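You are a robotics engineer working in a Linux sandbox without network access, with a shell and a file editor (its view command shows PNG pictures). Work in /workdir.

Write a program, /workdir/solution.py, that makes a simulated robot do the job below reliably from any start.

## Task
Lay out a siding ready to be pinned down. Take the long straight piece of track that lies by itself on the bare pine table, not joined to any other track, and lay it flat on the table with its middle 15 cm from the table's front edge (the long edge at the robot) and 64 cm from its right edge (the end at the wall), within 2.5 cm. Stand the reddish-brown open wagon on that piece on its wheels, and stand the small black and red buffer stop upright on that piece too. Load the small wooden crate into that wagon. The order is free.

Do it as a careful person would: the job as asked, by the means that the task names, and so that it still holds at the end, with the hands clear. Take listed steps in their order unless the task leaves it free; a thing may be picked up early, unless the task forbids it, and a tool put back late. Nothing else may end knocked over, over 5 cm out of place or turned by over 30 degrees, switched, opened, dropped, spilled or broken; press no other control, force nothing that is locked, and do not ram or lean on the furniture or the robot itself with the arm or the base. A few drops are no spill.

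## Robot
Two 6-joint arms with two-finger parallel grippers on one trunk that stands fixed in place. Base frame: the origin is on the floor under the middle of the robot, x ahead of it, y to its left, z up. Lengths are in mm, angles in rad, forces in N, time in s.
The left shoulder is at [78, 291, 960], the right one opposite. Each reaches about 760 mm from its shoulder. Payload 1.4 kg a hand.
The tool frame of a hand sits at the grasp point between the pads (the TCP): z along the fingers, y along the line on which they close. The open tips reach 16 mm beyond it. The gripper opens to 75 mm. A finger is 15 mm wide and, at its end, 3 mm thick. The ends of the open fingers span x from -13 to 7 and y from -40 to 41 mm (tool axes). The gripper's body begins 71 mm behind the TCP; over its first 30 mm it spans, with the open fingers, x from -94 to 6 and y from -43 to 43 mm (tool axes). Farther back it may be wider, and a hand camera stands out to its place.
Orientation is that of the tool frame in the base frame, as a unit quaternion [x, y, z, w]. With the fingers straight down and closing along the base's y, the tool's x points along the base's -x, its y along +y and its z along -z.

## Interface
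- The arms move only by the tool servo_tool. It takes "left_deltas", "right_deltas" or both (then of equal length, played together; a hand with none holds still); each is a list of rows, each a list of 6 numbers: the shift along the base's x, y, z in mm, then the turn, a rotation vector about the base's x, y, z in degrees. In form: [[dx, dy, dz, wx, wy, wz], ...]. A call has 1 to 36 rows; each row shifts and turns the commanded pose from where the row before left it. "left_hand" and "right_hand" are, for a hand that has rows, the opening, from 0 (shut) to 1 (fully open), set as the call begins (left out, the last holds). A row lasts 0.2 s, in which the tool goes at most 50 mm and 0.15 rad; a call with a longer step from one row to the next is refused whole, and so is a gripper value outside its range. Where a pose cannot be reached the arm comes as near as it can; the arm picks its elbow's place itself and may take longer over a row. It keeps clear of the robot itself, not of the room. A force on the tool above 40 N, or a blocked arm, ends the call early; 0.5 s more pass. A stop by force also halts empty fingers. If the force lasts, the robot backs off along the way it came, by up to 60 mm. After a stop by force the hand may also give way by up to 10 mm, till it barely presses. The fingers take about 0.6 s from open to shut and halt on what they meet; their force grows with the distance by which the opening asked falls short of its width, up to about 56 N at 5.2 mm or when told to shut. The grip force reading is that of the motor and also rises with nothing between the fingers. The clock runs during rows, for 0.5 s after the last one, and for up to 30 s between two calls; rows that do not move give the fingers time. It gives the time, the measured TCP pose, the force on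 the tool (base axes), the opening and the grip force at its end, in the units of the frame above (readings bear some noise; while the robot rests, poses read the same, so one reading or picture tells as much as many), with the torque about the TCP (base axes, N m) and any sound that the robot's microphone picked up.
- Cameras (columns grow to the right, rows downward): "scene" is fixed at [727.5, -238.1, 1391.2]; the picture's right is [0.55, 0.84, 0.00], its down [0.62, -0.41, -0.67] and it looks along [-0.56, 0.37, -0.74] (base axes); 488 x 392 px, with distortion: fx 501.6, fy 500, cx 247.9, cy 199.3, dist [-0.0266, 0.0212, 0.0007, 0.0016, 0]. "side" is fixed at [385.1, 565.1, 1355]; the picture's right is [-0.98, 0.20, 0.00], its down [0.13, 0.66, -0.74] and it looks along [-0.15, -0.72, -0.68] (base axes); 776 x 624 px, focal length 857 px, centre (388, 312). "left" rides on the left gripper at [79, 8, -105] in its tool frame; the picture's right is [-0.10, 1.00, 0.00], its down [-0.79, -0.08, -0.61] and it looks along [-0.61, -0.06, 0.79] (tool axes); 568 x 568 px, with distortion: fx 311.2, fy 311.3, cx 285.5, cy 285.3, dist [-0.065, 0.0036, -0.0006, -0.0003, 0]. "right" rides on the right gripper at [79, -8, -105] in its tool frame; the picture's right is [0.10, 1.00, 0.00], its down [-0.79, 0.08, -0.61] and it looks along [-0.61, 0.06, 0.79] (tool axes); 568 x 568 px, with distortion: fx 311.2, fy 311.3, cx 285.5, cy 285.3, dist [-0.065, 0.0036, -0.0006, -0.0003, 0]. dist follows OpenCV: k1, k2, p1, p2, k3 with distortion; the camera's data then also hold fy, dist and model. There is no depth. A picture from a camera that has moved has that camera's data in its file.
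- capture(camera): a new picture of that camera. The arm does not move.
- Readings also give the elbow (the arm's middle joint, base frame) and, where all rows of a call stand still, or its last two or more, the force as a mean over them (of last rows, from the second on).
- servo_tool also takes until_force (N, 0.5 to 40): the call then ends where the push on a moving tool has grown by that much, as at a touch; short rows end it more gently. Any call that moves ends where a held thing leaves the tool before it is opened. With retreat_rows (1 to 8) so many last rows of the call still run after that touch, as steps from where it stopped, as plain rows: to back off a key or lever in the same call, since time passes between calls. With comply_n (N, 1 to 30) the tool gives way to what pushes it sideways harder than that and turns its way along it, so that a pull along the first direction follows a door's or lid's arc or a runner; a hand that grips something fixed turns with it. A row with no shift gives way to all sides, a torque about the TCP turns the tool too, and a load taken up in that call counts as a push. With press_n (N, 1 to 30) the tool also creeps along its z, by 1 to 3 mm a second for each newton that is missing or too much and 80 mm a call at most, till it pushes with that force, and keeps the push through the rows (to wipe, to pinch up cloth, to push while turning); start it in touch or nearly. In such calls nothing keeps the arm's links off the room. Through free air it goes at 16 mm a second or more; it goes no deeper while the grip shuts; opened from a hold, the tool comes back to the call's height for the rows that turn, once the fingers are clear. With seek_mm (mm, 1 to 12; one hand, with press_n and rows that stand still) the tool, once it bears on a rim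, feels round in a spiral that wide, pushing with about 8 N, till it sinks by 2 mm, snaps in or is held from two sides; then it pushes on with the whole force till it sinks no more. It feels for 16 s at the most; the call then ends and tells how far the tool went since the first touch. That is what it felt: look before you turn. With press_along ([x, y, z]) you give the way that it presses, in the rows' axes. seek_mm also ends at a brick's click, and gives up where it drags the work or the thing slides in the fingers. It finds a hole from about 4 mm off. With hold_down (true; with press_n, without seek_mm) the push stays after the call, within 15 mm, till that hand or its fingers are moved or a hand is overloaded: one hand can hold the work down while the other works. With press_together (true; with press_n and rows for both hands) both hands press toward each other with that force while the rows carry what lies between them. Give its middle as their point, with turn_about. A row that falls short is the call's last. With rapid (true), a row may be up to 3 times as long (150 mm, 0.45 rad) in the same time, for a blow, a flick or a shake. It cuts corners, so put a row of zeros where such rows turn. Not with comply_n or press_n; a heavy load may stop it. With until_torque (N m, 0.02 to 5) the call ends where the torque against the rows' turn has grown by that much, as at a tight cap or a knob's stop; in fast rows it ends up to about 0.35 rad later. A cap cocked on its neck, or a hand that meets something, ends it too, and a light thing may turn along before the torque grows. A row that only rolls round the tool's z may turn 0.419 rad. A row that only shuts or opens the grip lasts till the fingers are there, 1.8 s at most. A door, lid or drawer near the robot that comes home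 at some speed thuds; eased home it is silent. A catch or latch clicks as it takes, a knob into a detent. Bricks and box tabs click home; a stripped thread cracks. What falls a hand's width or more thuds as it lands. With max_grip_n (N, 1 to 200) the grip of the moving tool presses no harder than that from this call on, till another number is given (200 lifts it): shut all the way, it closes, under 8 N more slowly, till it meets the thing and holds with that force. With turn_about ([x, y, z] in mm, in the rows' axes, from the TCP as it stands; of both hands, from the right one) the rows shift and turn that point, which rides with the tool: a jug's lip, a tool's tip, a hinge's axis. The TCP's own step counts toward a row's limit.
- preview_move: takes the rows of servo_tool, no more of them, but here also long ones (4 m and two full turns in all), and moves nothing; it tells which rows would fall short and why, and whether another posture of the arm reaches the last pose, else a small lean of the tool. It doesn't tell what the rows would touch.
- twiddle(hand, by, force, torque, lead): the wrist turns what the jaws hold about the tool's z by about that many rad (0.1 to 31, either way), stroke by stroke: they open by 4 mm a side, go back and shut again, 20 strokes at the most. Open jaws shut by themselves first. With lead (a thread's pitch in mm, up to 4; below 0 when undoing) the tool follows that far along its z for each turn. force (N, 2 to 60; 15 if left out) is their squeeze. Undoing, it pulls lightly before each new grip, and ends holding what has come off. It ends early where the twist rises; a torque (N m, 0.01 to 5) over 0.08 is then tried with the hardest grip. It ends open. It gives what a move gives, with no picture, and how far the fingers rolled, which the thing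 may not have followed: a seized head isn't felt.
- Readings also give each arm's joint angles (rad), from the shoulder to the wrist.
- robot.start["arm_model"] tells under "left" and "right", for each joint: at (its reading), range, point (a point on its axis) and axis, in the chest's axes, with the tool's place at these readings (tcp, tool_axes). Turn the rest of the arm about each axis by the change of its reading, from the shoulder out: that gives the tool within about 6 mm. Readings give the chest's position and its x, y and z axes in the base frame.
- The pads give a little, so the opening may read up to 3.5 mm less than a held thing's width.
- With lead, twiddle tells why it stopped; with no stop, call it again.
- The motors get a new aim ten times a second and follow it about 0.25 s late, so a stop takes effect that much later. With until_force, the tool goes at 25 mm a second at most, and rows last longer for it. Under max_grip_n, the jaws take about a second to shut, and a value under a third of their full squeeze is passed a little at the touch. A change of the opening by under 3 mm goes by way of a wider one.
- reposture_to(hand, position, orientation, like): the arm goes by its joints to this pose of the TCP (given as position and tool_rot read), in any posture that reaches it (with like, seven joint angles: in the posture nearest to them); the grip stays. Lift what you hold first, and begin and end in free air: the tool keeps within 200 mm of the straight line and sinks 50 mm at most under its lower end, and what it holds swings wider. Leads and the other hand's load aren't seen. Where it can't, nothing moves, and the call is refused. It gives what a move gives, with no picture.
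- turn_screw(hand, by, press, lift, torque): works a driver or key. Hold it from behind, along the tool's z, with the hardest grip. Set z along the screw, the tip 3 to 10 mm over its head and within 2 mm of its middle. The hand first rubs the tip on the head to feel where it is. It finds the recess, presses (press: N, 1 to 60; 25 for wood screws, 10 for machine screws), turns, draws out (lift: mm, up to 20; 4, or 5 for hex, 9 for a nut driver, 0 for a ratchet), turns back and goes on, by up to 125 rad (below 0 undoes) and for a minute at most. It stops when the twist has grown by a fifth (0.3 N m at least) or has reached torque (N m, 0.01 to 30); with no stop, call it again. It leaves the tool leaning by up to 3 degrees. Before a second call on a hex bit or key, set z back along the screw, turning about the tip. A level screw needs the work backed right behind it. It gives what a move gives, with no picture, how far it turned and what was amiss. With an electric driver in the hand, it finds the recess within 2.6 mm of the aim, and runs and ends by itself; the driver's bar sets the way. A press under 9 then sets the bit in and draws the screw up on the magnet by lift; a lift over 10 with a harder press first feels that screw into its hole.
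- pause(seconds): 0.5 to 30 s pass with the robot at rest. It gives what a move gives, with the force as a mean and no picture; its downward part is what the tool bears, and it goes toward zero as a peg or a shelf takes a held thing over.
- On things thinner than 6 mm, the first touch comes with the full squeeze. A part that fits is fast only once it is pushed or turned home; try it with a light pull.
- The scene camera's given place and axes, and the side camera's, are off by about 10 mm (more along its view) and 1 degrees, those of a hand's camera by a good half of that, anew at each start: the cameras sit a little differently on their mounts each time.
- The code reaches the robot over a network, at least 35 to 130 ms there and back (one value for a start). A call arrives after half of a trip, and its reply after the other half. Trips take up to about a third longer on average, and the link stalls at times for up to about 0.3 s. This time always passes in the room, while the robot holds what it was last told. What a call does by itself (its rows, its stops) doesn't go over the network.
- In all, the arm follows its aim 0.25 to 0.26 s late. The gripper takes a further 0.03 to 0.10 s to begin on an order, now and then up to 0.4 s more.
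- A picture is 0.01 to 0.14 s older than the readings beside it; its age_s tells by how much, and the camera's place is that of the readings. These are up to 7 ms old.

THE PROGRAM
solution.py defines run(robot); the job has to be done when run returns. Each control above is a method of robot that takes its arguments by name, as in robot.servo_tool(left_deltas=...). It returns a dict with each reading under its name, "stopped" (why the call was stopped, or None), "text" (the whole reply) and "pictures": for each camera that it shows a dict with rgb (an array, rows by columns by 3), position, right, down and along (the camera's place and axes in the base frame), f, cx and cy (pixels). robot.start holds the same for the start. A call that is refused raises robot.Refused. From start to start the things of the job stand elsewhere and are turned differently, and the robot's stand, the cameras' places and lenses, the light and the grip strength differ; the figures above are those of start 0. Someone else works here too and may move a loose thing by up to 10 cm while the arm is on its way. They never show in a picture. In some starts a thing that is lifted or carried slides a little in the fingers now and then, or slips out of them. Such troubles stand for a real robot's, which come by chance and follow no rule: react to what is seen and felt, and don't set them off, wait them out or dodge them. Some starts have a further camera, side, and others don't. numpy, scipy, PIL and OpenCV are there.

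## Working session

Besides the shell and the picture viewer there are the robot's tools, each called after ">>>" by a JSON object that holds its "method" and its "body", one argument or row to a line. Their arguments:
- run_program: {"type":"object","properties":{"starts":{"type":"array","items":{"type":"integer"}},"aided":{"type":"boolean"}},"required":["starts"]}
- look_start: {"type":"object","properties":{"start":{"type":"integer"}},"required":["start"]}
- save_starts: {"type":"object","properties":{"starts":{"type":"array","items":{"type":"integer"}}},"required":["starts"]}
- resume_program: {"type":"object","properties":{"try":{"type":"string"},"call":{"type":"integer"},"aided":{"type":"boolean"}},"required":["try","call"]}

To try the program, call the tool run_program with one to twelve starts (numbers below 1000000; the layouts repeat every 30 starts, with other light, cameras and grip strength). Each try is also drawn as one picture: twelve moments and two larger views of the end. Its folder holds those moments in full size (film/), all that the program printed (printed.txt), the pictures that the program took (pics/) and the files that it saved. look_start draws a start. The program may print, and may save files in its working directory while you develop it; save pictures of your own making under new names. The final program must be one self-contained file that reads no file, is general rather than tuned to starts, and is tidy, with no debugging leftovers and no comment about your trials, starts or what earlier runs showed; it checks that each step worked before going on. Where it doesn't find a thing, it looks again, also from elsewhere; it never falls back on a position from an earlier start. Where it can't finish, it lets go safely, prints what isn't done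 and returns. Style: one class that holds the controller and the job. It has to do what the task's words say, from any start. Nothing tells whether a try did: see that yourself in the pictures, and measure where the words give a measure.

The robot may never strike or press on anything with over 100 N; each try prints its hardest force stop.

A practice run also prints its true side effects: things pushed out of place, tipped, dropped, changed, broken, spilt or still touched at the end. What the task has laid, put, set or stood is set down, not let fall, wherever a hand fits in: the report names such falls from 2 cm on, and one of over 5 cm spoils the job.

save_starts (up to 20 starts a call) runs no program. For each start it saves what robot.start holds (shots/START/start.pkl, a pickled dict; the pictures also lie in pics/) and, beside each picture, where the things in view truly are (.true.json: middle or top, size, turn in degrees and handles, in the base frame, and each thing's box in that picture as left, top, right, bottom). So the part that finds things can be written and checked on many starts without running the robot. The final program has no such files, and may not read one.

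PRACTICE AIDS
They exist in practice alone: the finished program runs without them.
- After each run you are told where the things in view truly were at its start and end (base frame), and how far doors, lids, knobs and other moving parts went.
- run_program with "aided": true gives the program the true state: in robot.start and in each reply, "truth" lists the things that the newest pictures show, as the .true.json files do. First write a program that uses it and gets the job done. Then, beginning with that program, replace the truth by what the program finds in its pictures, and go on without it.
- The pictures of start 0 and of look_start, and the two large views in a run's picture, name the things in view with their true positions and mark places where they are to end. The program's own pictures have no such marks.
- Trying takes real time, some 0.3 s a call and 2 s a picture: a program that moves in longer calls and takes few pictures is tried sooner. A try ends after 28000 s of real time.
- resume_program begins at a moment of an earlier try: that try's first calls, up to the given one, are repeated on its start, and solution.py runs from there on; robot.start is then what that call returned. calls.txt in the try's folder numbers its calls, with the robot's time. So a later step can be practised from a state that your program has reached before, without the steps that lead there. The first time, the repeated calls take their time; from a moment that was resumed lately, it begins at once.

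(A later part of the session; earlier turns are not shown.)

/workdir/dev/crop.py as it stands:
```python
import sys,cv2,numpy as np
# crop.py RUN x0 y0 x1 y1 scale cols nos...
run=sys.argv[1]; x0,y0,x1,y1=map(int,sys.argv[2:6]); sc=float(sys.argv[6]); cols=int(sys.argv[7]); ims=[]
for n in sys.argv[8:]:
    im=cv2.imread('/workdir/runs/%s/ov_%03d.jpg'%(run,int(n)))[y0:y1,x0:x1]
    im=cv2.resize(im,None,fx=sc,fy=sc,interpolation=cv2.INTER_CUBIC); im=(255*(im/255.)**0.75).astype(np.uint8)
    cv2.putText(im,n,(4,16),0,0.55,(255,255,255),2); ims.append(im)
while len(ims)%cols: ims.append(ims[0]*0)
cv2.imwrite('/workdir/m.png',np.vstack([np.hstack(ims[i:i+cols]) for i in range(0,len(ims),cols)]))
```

>>> {"method": "run_program", "body": {
  "starts": [0,3,6,7,9,10,11,12],
  "aided": true
}}

```text
start 0: the program ran to its end; ended at 843 s after 358 calls; force stops 0; side effects: wagon tipped; wagon was dropped, not set down; picture: runs/016_start0/film.png
truly, at the start (base frame, mm): long straight track middle [339.0, 28.0, 752.0], turned -45.0 degrees; open wagon middle [420.0, 113.0, 766.0], turned 142.0 degrees; buffer stop middle [363.0, 188.0, 759.0], turned -77.0 degrees; model crate middle [463.0, -34.0, 758.0], turned 149.0 degrees; brown wagon bed top [420.0, 113.0, 767.0], turned 142.0 degrees; curved track middle [450.0, 341.0, 762.0], turned -22.0 degrees; long straight track middle [185.0, 539.0, 762.0], turned -45.0 degrees
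truly, at the end (base frame, mm): long straight track middle [419.0, 60.0, 752.0], turned -45.0 degrees; open wagon middle [408.0, 207.0, 762.0], turned 113.0 degrees; buffer stop middle [321.0, 156.0, 763.0], turned -46.0 degrees; model crate middle [356.0, 7.0, 759.0], turned -110.0 degrees; brown wagon bed top [408.0, 207.0, 760.0], turned 113.0 degrees; long straight track middle [185.0, 539.0, 762.0], turned -45.0 degrees; model locomotive middle [111.0, 613.0, 791.0], turned -45.0 degrees; curved track middle [450.0, 341.0, 762.0], turned -22.0 degrees; front wheels middle [401.0, 224.0, 772.0], turned to 0.3 degrees (shut 0.0, open 360.0); rear wheels middle [416.0, 190.0, 772.0], turned to -2.3 degrees (shut 0.0, open 360.0); thin-nosed pliers middle [238.0, 730.0, 765.0], turned 17.0 degrees; pliers handle middle [236.0, 748.0, 765.0], turned to 11.0 degrees (shut 11.0, open 0.0); pin hammer middle [677.0, 473.0, 768.0], turned -21.0 degrees
truly, parts that move: speed knob turns from 0 (shut) to 270 (open) degrees: 0 at the start, 0 to 0 on the way, 0 at the end; pliers handle turns from 11 (shut) to 0 (open) degrees: 11 at the start, 11 to 11 on the way, 11 at the end; direction switch turns from -22 (shut) to 22 (open) degrees: -22 at the start, -22 to -22 on the way, -22 at the end; rear wheels turns from 0 (shut) to 360 (open) degrees: 7.4 at the start, -2.3 to 7.4 on the way, -2.3 at the end; front wheels turns from 0 (shut) to 360 (open) degrees: 7.2 at the start, 0.3 to 7.2 on the way, 0.3 at the end
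Trouble: the wagon is not where it was
Trouble: not seen anywhere: wagon
Trouble: not seen anywhere: wagon
Trouble: not seen anywhere: wagon
Trouble: not seen anywhere: wagon
Trouble: not seen anywhere: wagon
Trouble: not seen anywhere: wagon
Trouble: not seen anywhere: wagon
Trouble: not seen anywhere: wagon
Not done: the wagon is not in its place, the crate is not in its place
calls 358 pics 124 clock 842.8 cpu 69

start 3: the program ran to its end; ended at 334 s after 207 calls; force stops 0; side effects: none; picture: runs/016_start3/film.png
truly, at the start (base frame, mm): long straight track middle [375.0, -78.0, 752.0], turned -45.0 degrees; open wagon middle [432.0, -5.0, 766.0], turned -31.0 degrees; buffer stop middle [331.0, 45.0, 759.0], turned 108.0 degrees; model crate middle [532.0, -74.0, 758.0], turned -135.0 degrees; brown wagon bed top [432.0, -5.0, 767.0], turned -31.0 degrees; curved track middle [486.0, 235.0, 762.0], turned -22.0 degrees; long straight track middle [221.0, 433.0, 762.0], turned -45.0 degrees
truly, at the end (base frame, mm): long straight track middle [454.0, -43.0, 752.0], turned -45.0 degrees; open wagon middle [423.0, -12.0, 771.0], turned -45.0 degrees; buffer stop middle [356.0, 55.0, 762.0], turned 135.0 degrees; model crate middle [422.0, -9.0, 782.0], turned 136.0 degrees; brown wagon bed top [423.0, -12.0, 772.0], turned -45.0 degrees; long straight track middle [221.0, 433.0, 762.0], turned -45.0 degrees; model locomotive middle [146.0, 507.0, 791.0], turned -45.0 degrees; thin-nosed pliers middle [273.0, 623.0, 765.0], turned 17.0 degrees; pliers handle middle [272.0, 641.0, 765.0], turned to 11.0 degrees (shut 11.0, open 0.0); curved track middle [486.0, 235.0, 762.0], turned -22.0 degrees; curved track middle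 [22.0, 701.0, 762.0], turned -67.0 degrees; pin packet middle [490.0, 687.0, 765.0]; pin hammer middle [712.0, 366.0, 768.0], turned -21.0 degrees
truly, parts that move: pliers handle turns from 11 (shut) to 0 (open) degrees: 11 at the start, 11 to 11 on the way, 11 at the end; speed knob turns from 0 (shut) to 270 (open) degrees: 0 at the start, 0 to 0 on the way, 0 at the end; direction switch turns from -22 (shut) to 22 (open) degrees: -22 at the start, -22 to -22 on the way, -22 at the end; front wheels turns from 0 (shut) to 360 (open) degrees: 0.4 at the start, 0.4 to 1 on the way, 1 at the end; rear wheels turns from 0 (shut) to 360 (open) degrees: -5.4 at the start, -5.4 to -5.4 on the way, -5.4 at the end
The siding is laid out.
calls 207 pics 65 clock 334.1 cpu 52

start 6: the program ran to its end; ended at 310 s after 186 calls; force stops 0; side effects: none; picture: runs/016_start6/film.png
truly, at the start (base frame, mm): long straight track middle [339.0, 28.0, 752.0], turned -45.0 degrees; open wagon middle [393.0, 119.0, 766.0], turned -18.0 degrees; buffer stop middle [266.0, 194.0, 759.0], turned -67.0 degrees; model crate middle [442.0, -6.0, 758.0], turned 51.0 degrees; brown wagon bed top [393.0, 119.0, 767.0], turned -18.0 degrees; curved track middle [451.0, 341.0, 762.0], turned -22.0 degrees; track tester middle [718.0, 32.0, 758.0], turned -31.0 degrees; speed knob middle [747.0, -147.0, 804.0], turned to 0.0 degrees (shut 0.0, open 270.0)
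truly, at the end (base frame, mm): long straight track middle [417.0, 62.0, 752.0], turned -45.0 degrees; open wagon middle [418.0, 63.0, 771.0], turned -45.0 degrees; buffer stop middle [517.0, -37.0, 762.0], turned -45.0 degrees; model crate middle [418.0, 61.0, 782.0], turned 45.0 degrees; brown wagon bed top [418.0, 63.0, 772.0], turned -45.0 degrees; curved track middle [451.0, 341.0, 762.0], turned -22.0 degrees
truly, parts that move: speed knob turns from 0 (shut) to 270 (open) degrees: 0 at the start, 0 to 0 on the way, 0 at the end; direction switch turns from -22 (shut) to 22 (open) degrees: -22 at the start, -22 to -22 on the way, -22 at the end; front wheels turns from 0 (shut) to 360 (open) degrees: -5.6 at the start, -5.6 to -5.6 on the way, -5.6 at the end; rear wheels turns from 0 (shut) to 360 (open) degrees: -10 at the start, -30.3 to -10 on the way, -30.3 at the end
The siding is laid out.
calls 186 pics 65 clock 309.7 cpu 53

start 7: the program ran to its end; ended at 364 s after 225 calls; force stops 0; side effects: none; picture: runs/016_start7/film.png
truly, at the start (base frame, mm): long straight track middle [375.0, -78.0, 752.0], turned -45.0 degrees; open wagon middle [515.0, -18.0, 766.0], turned -164.0 degrees; buffer stop middle [354.0, 77.0, 759.0], turned -14.0 degrees; model crate middle [504.0, -122.0, 758.0], turned 146.0 degrees; brown wagon bed top [515.0, -18.0, 767.0], turned -164.0 degrees; curved track middle [486.0, 235.0, 762.0], turned -22.0 degrees; rear wheels middle [533.0, -13.0, 756.0], turned to 0.0 degrees (shut 0.0, open 360.0); long straight track middle [221.0, 433.0, 762.0], turned -45.0 degrees
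truly, at the end (base frame, mm): long straight track middle [464.0, -47.0, 752.0], turned -45.0 degrees; open wagon middle [459.0, -44.0, 771.0], turned 135.0 degrees; buffer stop middle [363.0, 54.0, 762.0], turned -46.0 degrees; model crate middle [459.0, -47.0, 782.0], turned 43.0 degrees; brown wagon bed top [459.0, -44.0, 772.0], turned 135.0 degrees; long straight track middle [221.0, 433.0, 762.0], turned -45.0 degrees; curved track middle [486.0, 235.0, 762.0], turned -22.0 degrees
truly, parts that move: rear wheels turns from 0 (shut) to 360 (open) degrees: 0 at the start, -36.9 to 0 on the way, -34 at the end; speed knob turns from 0 (shut) to 270 (open) degrees: 0 at the start, 0 to 0 on the way, 0 at the end; direction switch turns from -22 (shut) to 22 (open) degrees: -22 at the start, -22 to -22 on the way, -22 at the end; front wheels turns from 0 (shut) to 360 (open) degrees: 0 at the start, -46.6 to 0 on the way, -46.6 at the end; pliers handle turns from 11 (shut) to 0 (open) degrees: 11 at the start, 11 to 11 on the way, 11 at the end
The siding is laid out.
calls 225 pics 68 clock 364.4 cpu 56

start 9: the program ran to its end; ended at 440 s after 292 calls; force stops 0; side effects: none; picture: runs/016_start9/film.png
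truly, at the start (base frame, mm): long straight track middle [375.0, -78.0, 752.0], turned -45.0 degrees; open wagon middle [523.0, -45.0, 766.0], turned 147.0 degrees; buffer stop middle [310.0, 134.0, 759.0], turned 65.0 degrees; model crate middle [566.0, -21.0, 758.0], turned -135.0 degrees; brown wagon bed top [523.0, -45.0, 767.0], turned 147.0 degrees; curved track middle [486.0, 235.0, 762.0], turned -22.0 degrees; track tester middle [753.0, -74.0, 758.0], turned -31.0 degrees; long straight track middle [221.0, 433.0, 762.0], turned -45.0 degrees; speed knob middle [783.0, -253.0, 804.0], turned to 0.0 degrees (shut 0.0, open 270.0)
truly, at the end (base frame, mm): long straight track middle [446.0, -41.0, 752.0], turned -44.0 degrees; open wagon middle [450.0, -44.0, 771.0], turned 135.0 degrees; buffer stop middle [351.0, 52.0, 762.0], turned 135.0 degrees; model crate middle [453.0, -52.0, 782.0], turned -137.0 degrees; brown wagon bed top [450.0, -44.0, 772.0], turned 135.0 degrees; long straight track middle [221.0, 433.0, 762.0], turned -45.0 degrees; model locomotive middle [146.0, 507.0, 791.0], turned -45.0 degrees; curved track middle [486.0, 235.0, 762.0], turned -22.0 degrees; curved track middle [22.0, 701.0, 762.0], turned -67.0 degrees
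truly, parts that move: speed knob turns from 0 (shut) to 270 (open) degrees: 0 at the start, 0 to 0 on the way, 0 at the end; direction switch turns from -22 (shut) to 22 (open) degrees: -22 at the start, -22 to -22 on the way, -22 at the end; front wheels turns from 0 (shut) to 360 (open) degrees: 0.6 at the start, 0.6 to 7.6 on the way, 7.6 at the end; rear wheels turns from 0 (shut) to 360 (open) degrees: -16.6 at the start, -16.6 to -16.4 on the way, -16.4 at the end
Trouble: the track has moved
The siding is laid out.
calls 292 pics 90 clock 440.2 cpu 60

start 10: the program ran to its end; ended at 344 s after 215 calls; force stops 0; side effects: none; picture: runs/016_start10/film.png
truly, at the start (base frame, mm): long straight track middle [339.0, -42.0, 752.0], turned -45.0 degrees; open wagon middle [465.0, 1.0, 766.0], turned 154.0 degrees; buffer stop middle [269.0, 122.0, 759.0], turned 93.0 degrees; model crate middle [525.0, -44.0, 758.0], turned -44.0 degrees; brown wagon bed top [465.0, 1.0, 767.0], turned 154.0 degrees; curved track middle [451.0, 270.0, 762.0], turned -22.0 degrees; long straight track middle [185.0, 468.0, 762.0], turned -45.0 degrees
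truly, at the end (base frame, mm): long straight track middle [429.0, -13.0, 752.0], turned -45.0 degrees; open wagon middle [424.0, -8.0, 771.0], turned 135.0 degrees; buffer stop middle [328.0, 88.0, 762.0], turned 133.0 degrees; model crate middle [423.0, -5.0, 782.0], turned -135.0 degrees; brown wagon bed top [424.0, -8.0, 772.0], turned 135.0 degrees; long straight track middle [185.0, 468.0, 762.0], turned -45.0 degrees; model locomotive middle [111.0, 542.0, 791.0], turned -45.0 degrees; thin-nosed pliers middle [238.0, 659.0, 765.0], turned 17.0 degrees; pliers handle middle [237.0, 677.0, 765.0], turned to 11.0 degrees (shut 11.0, open 0.0); curved track middle [451.0, 270.0, 762.0], turned -22.0 degrees; pin hammer middle [677.0, 402.0, 768.0], turned -21.0 degrees; curved track middle [-14.0, 736.0, 762.0], turned -67.0 degrees
truly, parts that move: pliers handle turns from 11 (shut) to 0 (open) degrees: 11 at the start, 11 to 11 on the way, 11 at the end; speed knob turns from 0 (shut) to 270 (open) degrees: 0 at the start, 0 to 0 on the way, 0 at the end; direction switch turns from -22 (shut) to 22 (open) degrees: -22 at the start, -22 to -22 on the way, -22 at the end; front wheels turns from 0 (shut) to 360 (open) degrees: 10.3 at the start, -0 to 10.3 on the way, -0 at the end; rear wheels turns from 0 (shut) to 360 (open) degrees: -12.4 at the start, -12.4 to -0 on the way, -0 at the end; front wheels turns from 0 (shut) to 360 (open) degrees: 10.3 at the start, 10.3 to 10.3 on the way, 10.3 at the end; front wheels turns from 0 (shut) to 360 (open) degrees: -0 at the start, -0 to -0 on the way, -0 at the end
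The siding is laid out.
calls 215 pics 65 clock 343.6 cpu 47

start 11: the program ran to its end; ended at 333 s after 208 calls; force stops 0; side effects: none; picture: runs/016_start11/film.png
truly, at the start (base frame, mm): long straight track middle [339.0, -42.0, 752.0], turned -45.0 degrees; open wagon middle [431.0, 36.0, 766.0], turned -81.0 degrees; buffer stop middle [372.0, 122.0, 759.0], turned 8.0 degrees; model crate middle [442.0, -74.0, 758.0], turned 57.0 degrees; brown wagon bed top [431.0, 36.0, 767.0], turned -81.0 degrees; curved track middle [451.0, 270.0, 762.0], turned -22.0 degrees; long straight track middle [185.0, 468.0, 762.0], turned -45.0 degrees
truly, at the end (base frame, mm): long straight track middle [417.0, -12.0, 752.0], turned -45.0 degrees; open wagon middle [418.0, -13.0, 771.0], turned -45.0 degrees; buffer stop middle [320.0, 85.0, 762.0], turned -45.0 degrees; model crate middle [417.0, -13.0, 782.0], turned 46.0 degrees; brown wagon bed top [418.0, -13.0, 772.0], turned -45.0 degrees; long straight track middle [185.0, 468.0, 762.0], turned -45.0 degrees; model locomotive middle [111.0, 542.0, 791.0], turned -45.0 degrees; thin-nosed pliers middle [238.0, 659.0, 765.0], turned 17.0 degrees; pliers handle middle [237.0, 677.0, 765.0], turned to 11.0 degrees (shut 11.0, open 0.0); curved track middle [451.0, 270.0, 762.0], turned -22.0 degrees; pin hammer middle [677.0, 402.0, 768.0], turned -21.0 degrees; pin packet middle [454.0, 722.0, 765.0]
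truly, parts that move: pliers handle turns from 11 (shut) to 0 (open) degrees: 11 at the start, 11 to 11 on the way, 11 at the end; speed knob turns from 0 (shut) to 270 (open) degrees: 0 at the start, 0 to 0 on the way, 0 at the end; direction switch turns from -22 (shut) to 22 (open) degrees: -22 at the start, -22 to -22 on the way, -22 at the end; front wheels turns from 0 (shut) to 360 (open) degrees: 21.6 at the start, 21.6 to 41.1 on the way, 41.1 at the end; rear wheels turns from 0 (shut) to 360 (open) degrees: 56.4 at the start, 56.4 to 86.2 on the way, 86.2 at the end
The siding is laid out.
calls 208 pics 65 clock 333.0 cpu 49

start 12: the program ran to its end; ended at 272 s after 164 calls; force stops 0; side effects: none; picture: runs/016_start12/film.png
truly, at the start (base frame, mm): long straight track middle [339.0, 28.0, 752.0], turned -45.0 degrees; open wagon middle [501.0, 2.0, 766.0], turned 111.0 degrees; buffer stop middle [346.0, 165.0, 759.0], turned -106.0 degrees; model crate middle [530.0, 84.0, 758.0], turned -151.0 degrees; brown wagon bed top [501.0, 2.0, 767.0], turned 111.0 degrees; curved track middle [450.0, 341.0, 762.0], turned -22.0 degrees; long straight track middle [185.0, 539.0, 762.0], turned -45.0 degrees
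truly, at the end (base frame, mm): long straight track middle [416.0, 63.0, 752.0], turned -45.0 degrees; open wagon middle [419.0, 61.0, 771.0], turned 136.0 degrees; buffer stop middle [319.0, 158.0, 762.0], turned -45.0 degrees; model crate middle [420.0, 59.0, 782.0], turned -133.0 degrees; brown wagon bed top [419.0, 61.0, 772.0], turned 136.0 degrees; long straight track middle [185.0, 539.0, 762.0], turned -45.0 degrees; model locomotive middle [111.0, 613.0, 791.0], turned -45.0 degrees; curved track middle [450.0, 341.0, 762.0], turned -22.0 degrees
truly, parts that move: speed knob turns from 0 (shut) to 270 (open) degrees: 0 at the start, 0 to 0 on the way, 0 at the end; direction switch turns from -22 (shut) to 22 (open) degrees: -22 at the start, -22 to -22 on the way, -22 at the end; front wheels turns from 0 (shut) to 360 (open) degrees: -5.3 at the start, -5.3 to -1.9 on the way, -1.9 at the end; rear wheels turns from 0 (shut) to 360 (open) degrees: -18.2 at the start, -19.1 to -18.2 on the way, -19.1 at the end
The siding is laid out.
calls 164 pics 56 clock 272.1 cpu 44
```

```bash
cd /workdir/runs/016_start0 && grep -v settle log.txt | cut -c1-260 | sed -n 1,200p | awk '$1<300' | tail -90
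```

```text
103   188s   look l tip 225.9 221.0 35.0  tr(255.1 148.9 0.0) wa(226.7 221.4 0.1) cr(317.7 223.1 1.9) f37b93t170w109c17 T 
106   191s   look l tip 225.7 222.2 11.1  tr(255.1 149.0 0.0) wa(226.5 221.4 -0.2) cr(316.7 223.0 -6.3) f24b96t218w112c16 T 
108   195s   held gap 32.4 0.8 0.0 -11.1 0.0 -0.1 -0.0
110   196s   look l tip 223.1 221.5 24.2  tr(255.1 149.0 0.1) cr(315.3 222.7 1.2) HELD(0.9 0.0 2.5 -0.1 -0.0 -0.6) at(224.8 221.4 15.5 -0.4 0.4 -0.7) f29b103t200c13 T wagon rel -26.9 72.1 31.0 yaw -1 tilt 1
112   198s   look l tip 254.4 154.3 32.1  cr(316.7 224.5 10.7) HELD(1.2 -0.0 2.0 -0.1 -0.3 -0.4) at(256.5 154.3 23.0 0.3 -0.8 0.4) f79b105c17 T wagon rel 4.9 4.9 38.0 yaw 0 tilt 1
117   204s   look l tip 253.0 148.9 19.0  cr(316.5 225.4 15.3) HELD(0.7 0.0 2.7 -0.2 0.2 -0.5) at(254.5 148.9 10.5 -0.1 0.7 -0.1) f72b73c16 T wagon rel 2.8 -1.4 25.0 yaw 0 tilt 0
118   206s   release at 254.1 148.5 6.3 -0.0 0.5 -0.1 F [4.2, -3.1, 2.4]
122   210s   look l tip 252.3 147.1 57.4  tr(255.1 148.9 0.1) wa(256.2 147.6 0.0) f93b108b17t140w98 T 
122   210s DONE wagon placed True rel 1.1 -1.3 5.2 0.0 0.0 -0.1 goal 256.8 150.0 T wagon rel 2.1 -0.7 21.0 yaw 0 tilt 0
122   210s TRANSFER buffer stop 
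124   216s   look l tip 109.3 200.5 53.4  tr(255.1 148.1 -0.0) wa(254.1 147.2 0.4) bu(120.6 199.7 328.1) f111p84b111b19r12t66w52b64 T 
124   216s grasp buffer stop left cost 3.3 hold -12.4 0.0 8.5 0.0 0.0 0.0 gap 50.0 to track -140.0 0.0 5.2 0.0 0.0 0.0
128   223s   look l tip 113.2 209.7 28.6  tr(255.1 149.8 0.5) bu(121.3 200.5 328.1) f44p83b140t61b75 T 
130   224s   look l tip 109.7 206.9 23.7  tr(255.1 149.8 0.5) bu(120.9 200.5 328.1) f45p87b138t63b76 T 
132   226s   look l tip 111.1 206.7 9.5  bu(121.5 200.3 328.0) f36p83b136b71 T 
134   230s   held gap 29.3 12.1 0.0 -9.5 0.0 0.1 -0.0
136   232s   look l tip 111.0 206.8 27.5  HELD(0.5 -0.3 3.2 0.1 0.6 -0.5) at(121.6 199.8 21.2 0.3 0.4 -32.4) f50p86b137 T stop rel -129.4 50.2 29.0 yaw -33 tilt 0
138   235s   look l tip 103.6 149.7 25.4  HELD(0.8 -0.0 2.4 0.0 0.2 0.0) at(116.6 150.0 18.5 1.2 -0.4 1.1) f75p59b87 T stop rel -135.1 0.7 26.0 yaw 0 tilt 1
142   239s   look l tip 103.0 148.0 18.6  HELD(-0.8 -0.1 0.6 -0.0 3.3 -0.2) at(114.4 148.0 9.8 -0.1 3.0 0.1) f74p62b70 T stop rel -135.1 -0.7 19.0 yaw -1 tilt 0
143   241s   release at 113.3 148.1 4.7 0.0 0.5 0.3 F [2.4, -1.8, -0.7]
147   246s   look l tip 102.2 147.4 58.9  tr(255.1 148.7 0.3) wa(255.8 147.5 0.2) bu(114.0 146.4 -0.3) f88p54b106t39w34b38 T 
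147   246s DONE buffer stop placed True rel -141.1 -1.4 5.2 0.0 0.0 -0.6 goal 256.8 150.0 T stop rel -137.2 -1.4 13.0 yaw -1 tilt 4
147   246s TRANSFER crate 
149   251s   look l tip 317.0 222.0 54.6  tr(255.1 147.8 0.4) wa(254.3 146.5 0.3) cr(315.9 222.7 1.2) f44b107b44t60w78c44 T 
149   251s grasp crate left cost 9.8 hold 0.0 0.0 11.2 0.0 -16.0 0.0 gap 38.0 to wagon 0.0 0.0 17.0 0.0 0.0 0.0
153   259s   look l tip 315.3 224.5 22.2  tr(255.1 148.1 0.5) wa(253.4 147.5 -0.1) cr(316.0 222.7 0.8) f50b99b50t46w119c32 T 
157   263s   look l tip 314.9 224.6 10.1  tr(255.1 148.6 -0.0) wa(254.2 147.0 -0.4) cr(315.7 222.5 -0.8) f40b102b45t34w121c39 T 
159   265s   look l tip 315.6 223.7 9.8  tr(255.1 149.0 -0.2) wa(254.4 147.2 -0.4) cr(316.0 222.6 -1.3) f41b101b45t35w125c39 T 
161   269s   held gap 17.5 -2.3 0.0 -9.5 0.0 15.8 -0.0
163   271s   look l tip 315.3 222.3 48.6  tr(255.1 149.0 -0.1) wa(253.2 147.5 -0.1) HELD(0.0 0.0 0.0 0.0 0.0 0.0) at(315.6 222.3 38.8 -0.2 0.4 -0.8) f65b96b61t63w148 T crate rel 63.6 73.5 47.0 yaw -1 tilt 1
165   274s   look l tip 254.3 149.1 55.4  tr(255.1 148.1 0.1) wa(253.7 146.8 0.1) HELD(0.0 0.0 0.0 0.0 0.0 0.0) at(254.7 149.2 45.6 0.4 -0.2 -0.1) f89b89b40t88w57 T crate rel 2.8 1.4 53.0 yaw 0 tilt 1
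168   277s   look l tip 254.0 146.7 50.0  tr(255.1 148.3 0.1) wa(254.1 147.0 -0.3) HELD(0.0 0.0 0.0 0.0 0.0 0.0) at(254.4 146.7 40.2 0.0 -0.2 0.2) f89b81b39t92w54 T crate rel 2.1 -2.1 47.0 yaw 0 tilt 0
169   279s   release at 252.4 146.6 26.3 0.0 0.4 -0.2 F [-1.2, 0.8, 1.6]
173   293s   look l tip 251.9 146.4 58.2  tr(255.1 148.2 0.1) f95b90b39t88 T 
173   293s DONE crate placed False rel -2.7 -1.6 22.2 0.0 0.0 -0.4 goal 256.8 150.0 T crate rel -0.0 -1.4 54.0 yaw -1 tilt 1
173   293s look_over ['crate']
175   296s   look l tip 128.6 129.5 165.1  tr(255.1 148.6 0.2) wa(174.5 124.5 90.0) bu(114.4 146.9 -0.6) f115p24b113b51t36w40b32 T 
177   302s   look l tip 298.5 131.8 159.5  tr(255.0 148.6 0.1) cr(246.8 65.2 26.9) f110p26b76b41t166c31 T 
177   302s TRANSFER wagon 
179   308s   look l tip 175.2 121.1 56.5  tr(255.0 149.2 0.3) bu(107.9 147.0 0.6) cr(242.3 66.1 25.6) p42b67t231b48c35 T 
179   308s TROUBLE the wagon is not where it was
181   311s look_over ['wagon']
183   316s   look l tip 128.2 131.8 162.6  tr(255.0 148.5 0.2) bu(116.6 146.8 -0.6) cr(249.6 64.7 19.7) f106p34b96b25t139b34c19 T 
185   321s   look l tip 298.4 133.7 159.9  tr(255.0 148.6 0.1) cr(247.0 64.9 27.8) f108p34b77b42t168c34 T 
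187   327s   look l tip -10.3 125.1 163.5  tr(255.0 149.2 0.3) bu(113.0 146.3 -0.6) cr(248.1 65.2 21.6) p79b96t64b29c12 T 
190   338s   look r tip 352.3 130.6 159.8  tr(254.9 148.5 0.2) p72b91b37r12t231 T 
193   348s   look l tip 168.8 130.7 158.1  tr(254.9 148.5 0.1) bu(115.4 145.7 -1.0) cr(247.0 66.1 24.1) f75p92b109t186b35c23 T 
196   359s   look r tip 419.5 129.3 159.3  f93p74b30b26r51 T 
199   371s   look l tip 251.1 137.8 161.0  tr(254.9 148.7 0.2) cr(247.2 64.3 24.0) f148p51b58b15t220c24 T 
201   377s   look l tip 61.7 120.8 162.4  tr(254.8 148.2 -0.1) bu(113.9 145.2 -3.5) cr(248.7 65.3 23.7) f146p83b126t54b28c21 T 
203   380s look_over ['wagon']
205   382s   look l tip 124.8 133.3 158.5  tr(254.8 148.5 0.2) bu(115.4 146.6 -3.3) cr(249.2 64.9 24.0) f100p34b96b22t138b19c18 T 
207   387s   look l tip 297.0 133.3 159.5  tr(254.8 148.6 0.1) cr(246.8 65.2 26.8) f108p26b77b42t169c33 T 
209   394s   look l tip -11.7 125.0 163.9  tr(254.8 149.2 0.3) bu(112.8 146.2 -0.0) cr(248.5 65.8 26.9) p80b97t64b28c10 T 
212   404s   look r tip 356.9 132.4 159.4  tr(254.7 148.6 0.2) p73b91b37r12t228 T 
215   414s   look l tip 169.7 130.7 158.4  tr(254.7 148.5 0.1) bu(115.4 145.8 -0.8) cr(247.0 66.2 26.4) f78p93b109t185b42c23 T 
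218   425s   look r tip 419.8 131.1 158.6  f96p76b29b27r52 T 
221   437s   look l tip 249.3 137.6 161.4  tr(254.7 148.7 0.2) cr(247.2 64.1 25.9) f149p50b58b15t218c25 T 
223   443s   look l tip 61.2 121.2 162.7  tr(254.7 148.3 -0.0) bu(115.0 145.2 -1.6) cr(248.1 65.6 14.4) f145p81b127t55b24c19 T 
225   445s look_over ['wagon']
227   448s   look l tip 124.8 135.7 159.7  tr(254.7 148.4 0.1) bu(114.5 146.6 -1.8) cr(249.2 64.5 3.1) f98p34b96b22t137b29c19 T 
229   453s   look l tip 296.5 132.7 160.1  tr(254.6 148.6 0.1) cr(247.0 65.1 20.7) f110p42b77b42t168c24 T 
231   459s   look l tip -10.6 124.0 161.4  tr(254.6 149.0 0.3) bu(112.7 146.3 -1.5) cr(249.5 65.0 15.1) p79b97t64b29c14 T 
234   469s   look r tip 356.4 133.1 160.9  tr(254.6 148.5 0.2) p73b91b37r13t234 T 
237   479s   look l tip 169.0 131.7 159.6  tr(254.5 148.5 0.1) bu(115.2 145.7 -0.9) cr(247.1 66.2 26.8) f74p90b109t186b37c30 T 
240   490s   look r tip 418.9 130.5 157.6  f96p75b30b27r51 T 
243   503s   look l tip 251.0 137.3 161.2  tr(254.5 148.6 0.2) cr(247.0 64.0 25.8) f150p51b58b14t220c28 T 
245   508s   look l tip 61.1 120.1 162.4  tr(254.5 148.2 -0.1) bu(115.1 145.1 -0.1) cr(248.9 65.5 14.0) f145p83b126t53b20c17 T 
247   511s look_over ['wagon']
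249   514s   look l tip 123.3 134.8 159.5  tr(254.5 148.4 0.2) bu(116.1 146.9 -0.8) cr(248.8 64.4 19.9) f96p37b94b22t136b33c18 T 
251   519s   look l tip 297.6 132.6 159.4  tr(254.5 148.5 0.1) cr(246.9 65.0 25.9) f110p36b77b41t168c37 T 
253   525s   look l tip -9.9 124.0 161.9  tr(254.5 149.4 0.3) bu(112.4 146.9 1.5) cr(249.6 66.4 13.7) p79b97t64b33c14 T 
256   535s   look r tip 355.1 133.3 159.7  tr(254.4 148.6 0.2) p72b91b37r13t235 T 
259   545s   look l tip 168.4 132.2 159.4  tr(254.4 148.4 0.1) bu(115.1 145.8 -0.8) cr(246.8 66.3 26.3) f73p92b109t186b37c28 T 
262   556s   look r tip 418.7 130.8 159.1  f94p75b32b28r52 T 
265   568s   look l tip 250.2 137.7 162.5  tr(254.4 148.5 0.2) cr(247.0 63.9 25.9) f149p50b57b16t218c26 T 
267   574s   look l tip 61.3 121.2 161.4  tr(254.4 148.2 -0.1) bu(113.4 144.8 -4.6) cr(248.9 65.4 14.0) f141p82b125t55b25c12 T 
269   576s look_over ['wagon']
271   579s   look l tip 124.7 134.3 159.6  tr(254.4 148.4 0.2) bu(114.0 146.6 -0.4) cr(249.2 64.6 20.4) f99p36b95b23t138b31c16 T 
273   584s   look l tip 295.8 133.6 159.6  tr(254.3 148.4 0.1) cr(246.7 64.7 25.6) f109p37b76b42t168c32 T 
275   590s   look l tip -9.4 124.3 162.9  tr(254.3 149.3 0.3) bu(112.2 146.2 -0.3) cr(248.8 66.3 13.2) p79b97t64b29c15 T 
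278   600s   look r tip 354.8 132.5 161.1  tr(254.3 148.6 0.2) p72b90b37r14t235 T 
281   610s   look l tip 168.4 132.0 159.5  tr(254.2 148.5 0.1) bu(114.8 145.6 -0.8) cr(246.7 66.3 25.3) f75p91b108t186b41c25 T 
284   622s   look r tip 419.5 129.7 158.9  f94p75b32b27r52 T 
287   634s   look l tip 251.2 137.1 161.7  tr(254.2 148.6 0.2) cr(246.9 64.0 24.8) f150p49b58b15t219c26 T 
289   639s   look l tip 61.3 121.2 160.8  tr(254.2 148.3 -0.1) bu(113.4 144.7 -4.4) cr(248.5 65.7 14.3) f145p84b123t55b25c19 T 
291   642s look_over ['wagon']
293   645s   look l tip 122.5 133.7 157.6  tr(254.2 148.4 0.2) bu(113.7 146.4 -0.9) cr(249.0 64.5 20.7) f98p36b96b22t137b29c16 T 
295   650s   look l tip 297.0 131.8 159.2  tr(254.2 148.4 0.1) cr(246.4 64.8 28.1) f109p29b77b41t168c34 T 
297   656s   look l tip -8.6 126.3 162.9  tr(254.2 149.1 0.3) bu(112.3 146.0 -1.0) cr(247.7 65.7 15.8) p79b96t66b28c13 T 
```

View /workdir/runs/016_start0/film.png

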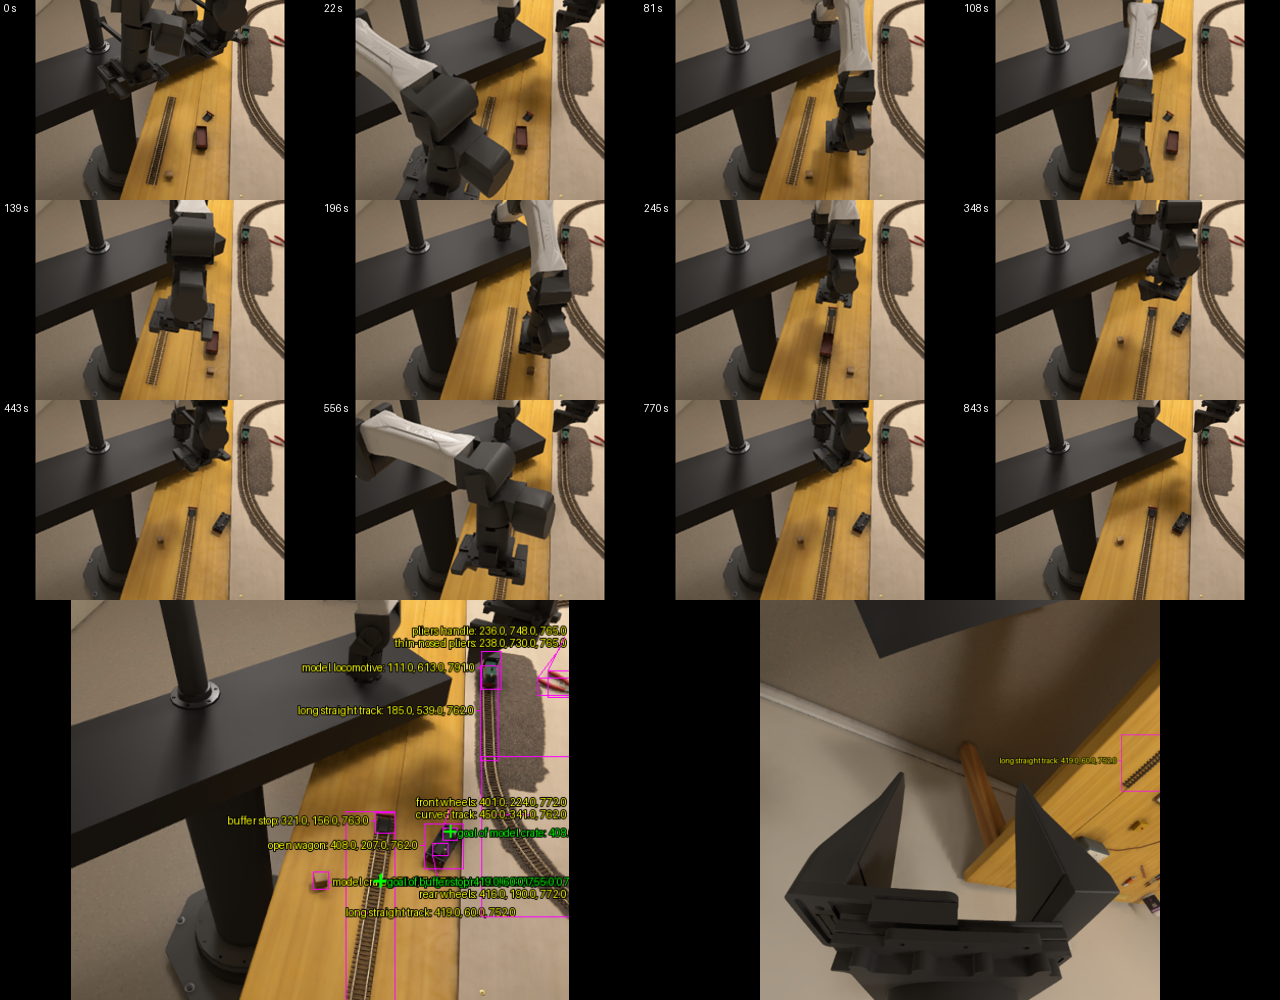

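```bash
cd /workdir/dev && cat lc.py; python3 lc.py ../runs/016_start0 166 175 | cut -c1-330; python3 crop.py 016_start0 100 60 470 430 1.1 3 165 168 173
```

```text
import pickle,sys,numpy as np
np.set_printoptions(precision=1,suppress=True,linewidth=220)
st,calls=pickle.load(open(sys.argv[1]+'/calls.pkl','rb'))
a,b=int(sys.argv[2]),int(sys.argv[3])
for i,(n,kw,rep) in enumerate(calls):
    if not a<=i+1<=b: continue
    if n=='capture': print(i+1,'capture',kw['camera']); continue
    s='left' if 'left_deltas' in kw else 'right'
    r=np.array(kw[s+'_deltas'])
    print(i+1,s[0],len(r),'sum',r.sum(0),'->',np.array(rep[s+'_position']),'q',np.degrees(rep[s+'_joint angles']).round(0),'F',np.array(rep[s+'_wrist_force']),'gap',rep[s+'_finger_gap'],{k:v for k,v in kw.items() if 'deltas' not in k} or '',' '.join(rep.get('notes',[]))[:150])
166 l 3 sum [ -5.1  -0.6 -13.6   0.    1.5   0.1] -> [417.1  47.7 820.1] q [ 35.  36.   0.  94.  31.  86. -13.] F [0.9 0.2 0.8] gap 17.5  
167 l 2 sum [-0.7  1.7 -3.7  0.2  0.4  0.3] -> [415.9  48.7 816.6] q [ 35.  36.   0.  94.  31.  86. -13.] F [ 0.1 -0.3  1.3] gap 17.5  
168 capture left
169 l 6 sum [  0.5   1.2 -12.1   0.2   0.   -0.9] -> [414.6  49.9 802.8] q [ 35.  38.   0.  95.  29.  86. -13.] F [-1.2  0.8  1.6] gap 17.5  
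170 l 2 sum [0. 0. 0. 0. 0. 0.] -> [415.   50.1 802.6] q [ 35.  38.   0.  95.  29.  86. -14.] F [-2.3  0.7  2.2] gap 19.4 {'left_hand': 0.32} 
171 l 5 sum [ 3.4 -2.4 33.7 -0.6 -0.9 -0. ] -> [414.4  50.6 822.9] q [ 35.  36.   0.  93.  34.  86. -14.] F [-0.2 -0.8 -1.9] gap 19.4  
172 l 2 sum [0. 0. 0. 0. 0. 0.] -> [414.6  49.7 825.3] q [ 35.  36.   0.  93.  34.  86. -14.] F [ 0.5  0.7 -0.7] gap 19.7 {'left_hand': 1.0} 
173 capture left
174 l 9 sum [-101.8   77.2   99.1    8.2    7.     0.8] -> [315.4 124.6 929.1] q [ 35.  11.   0. 103.  58.  88. -13.] F [ 6.3 -3.6  0.8] gap 19.9  
175 capture left
```

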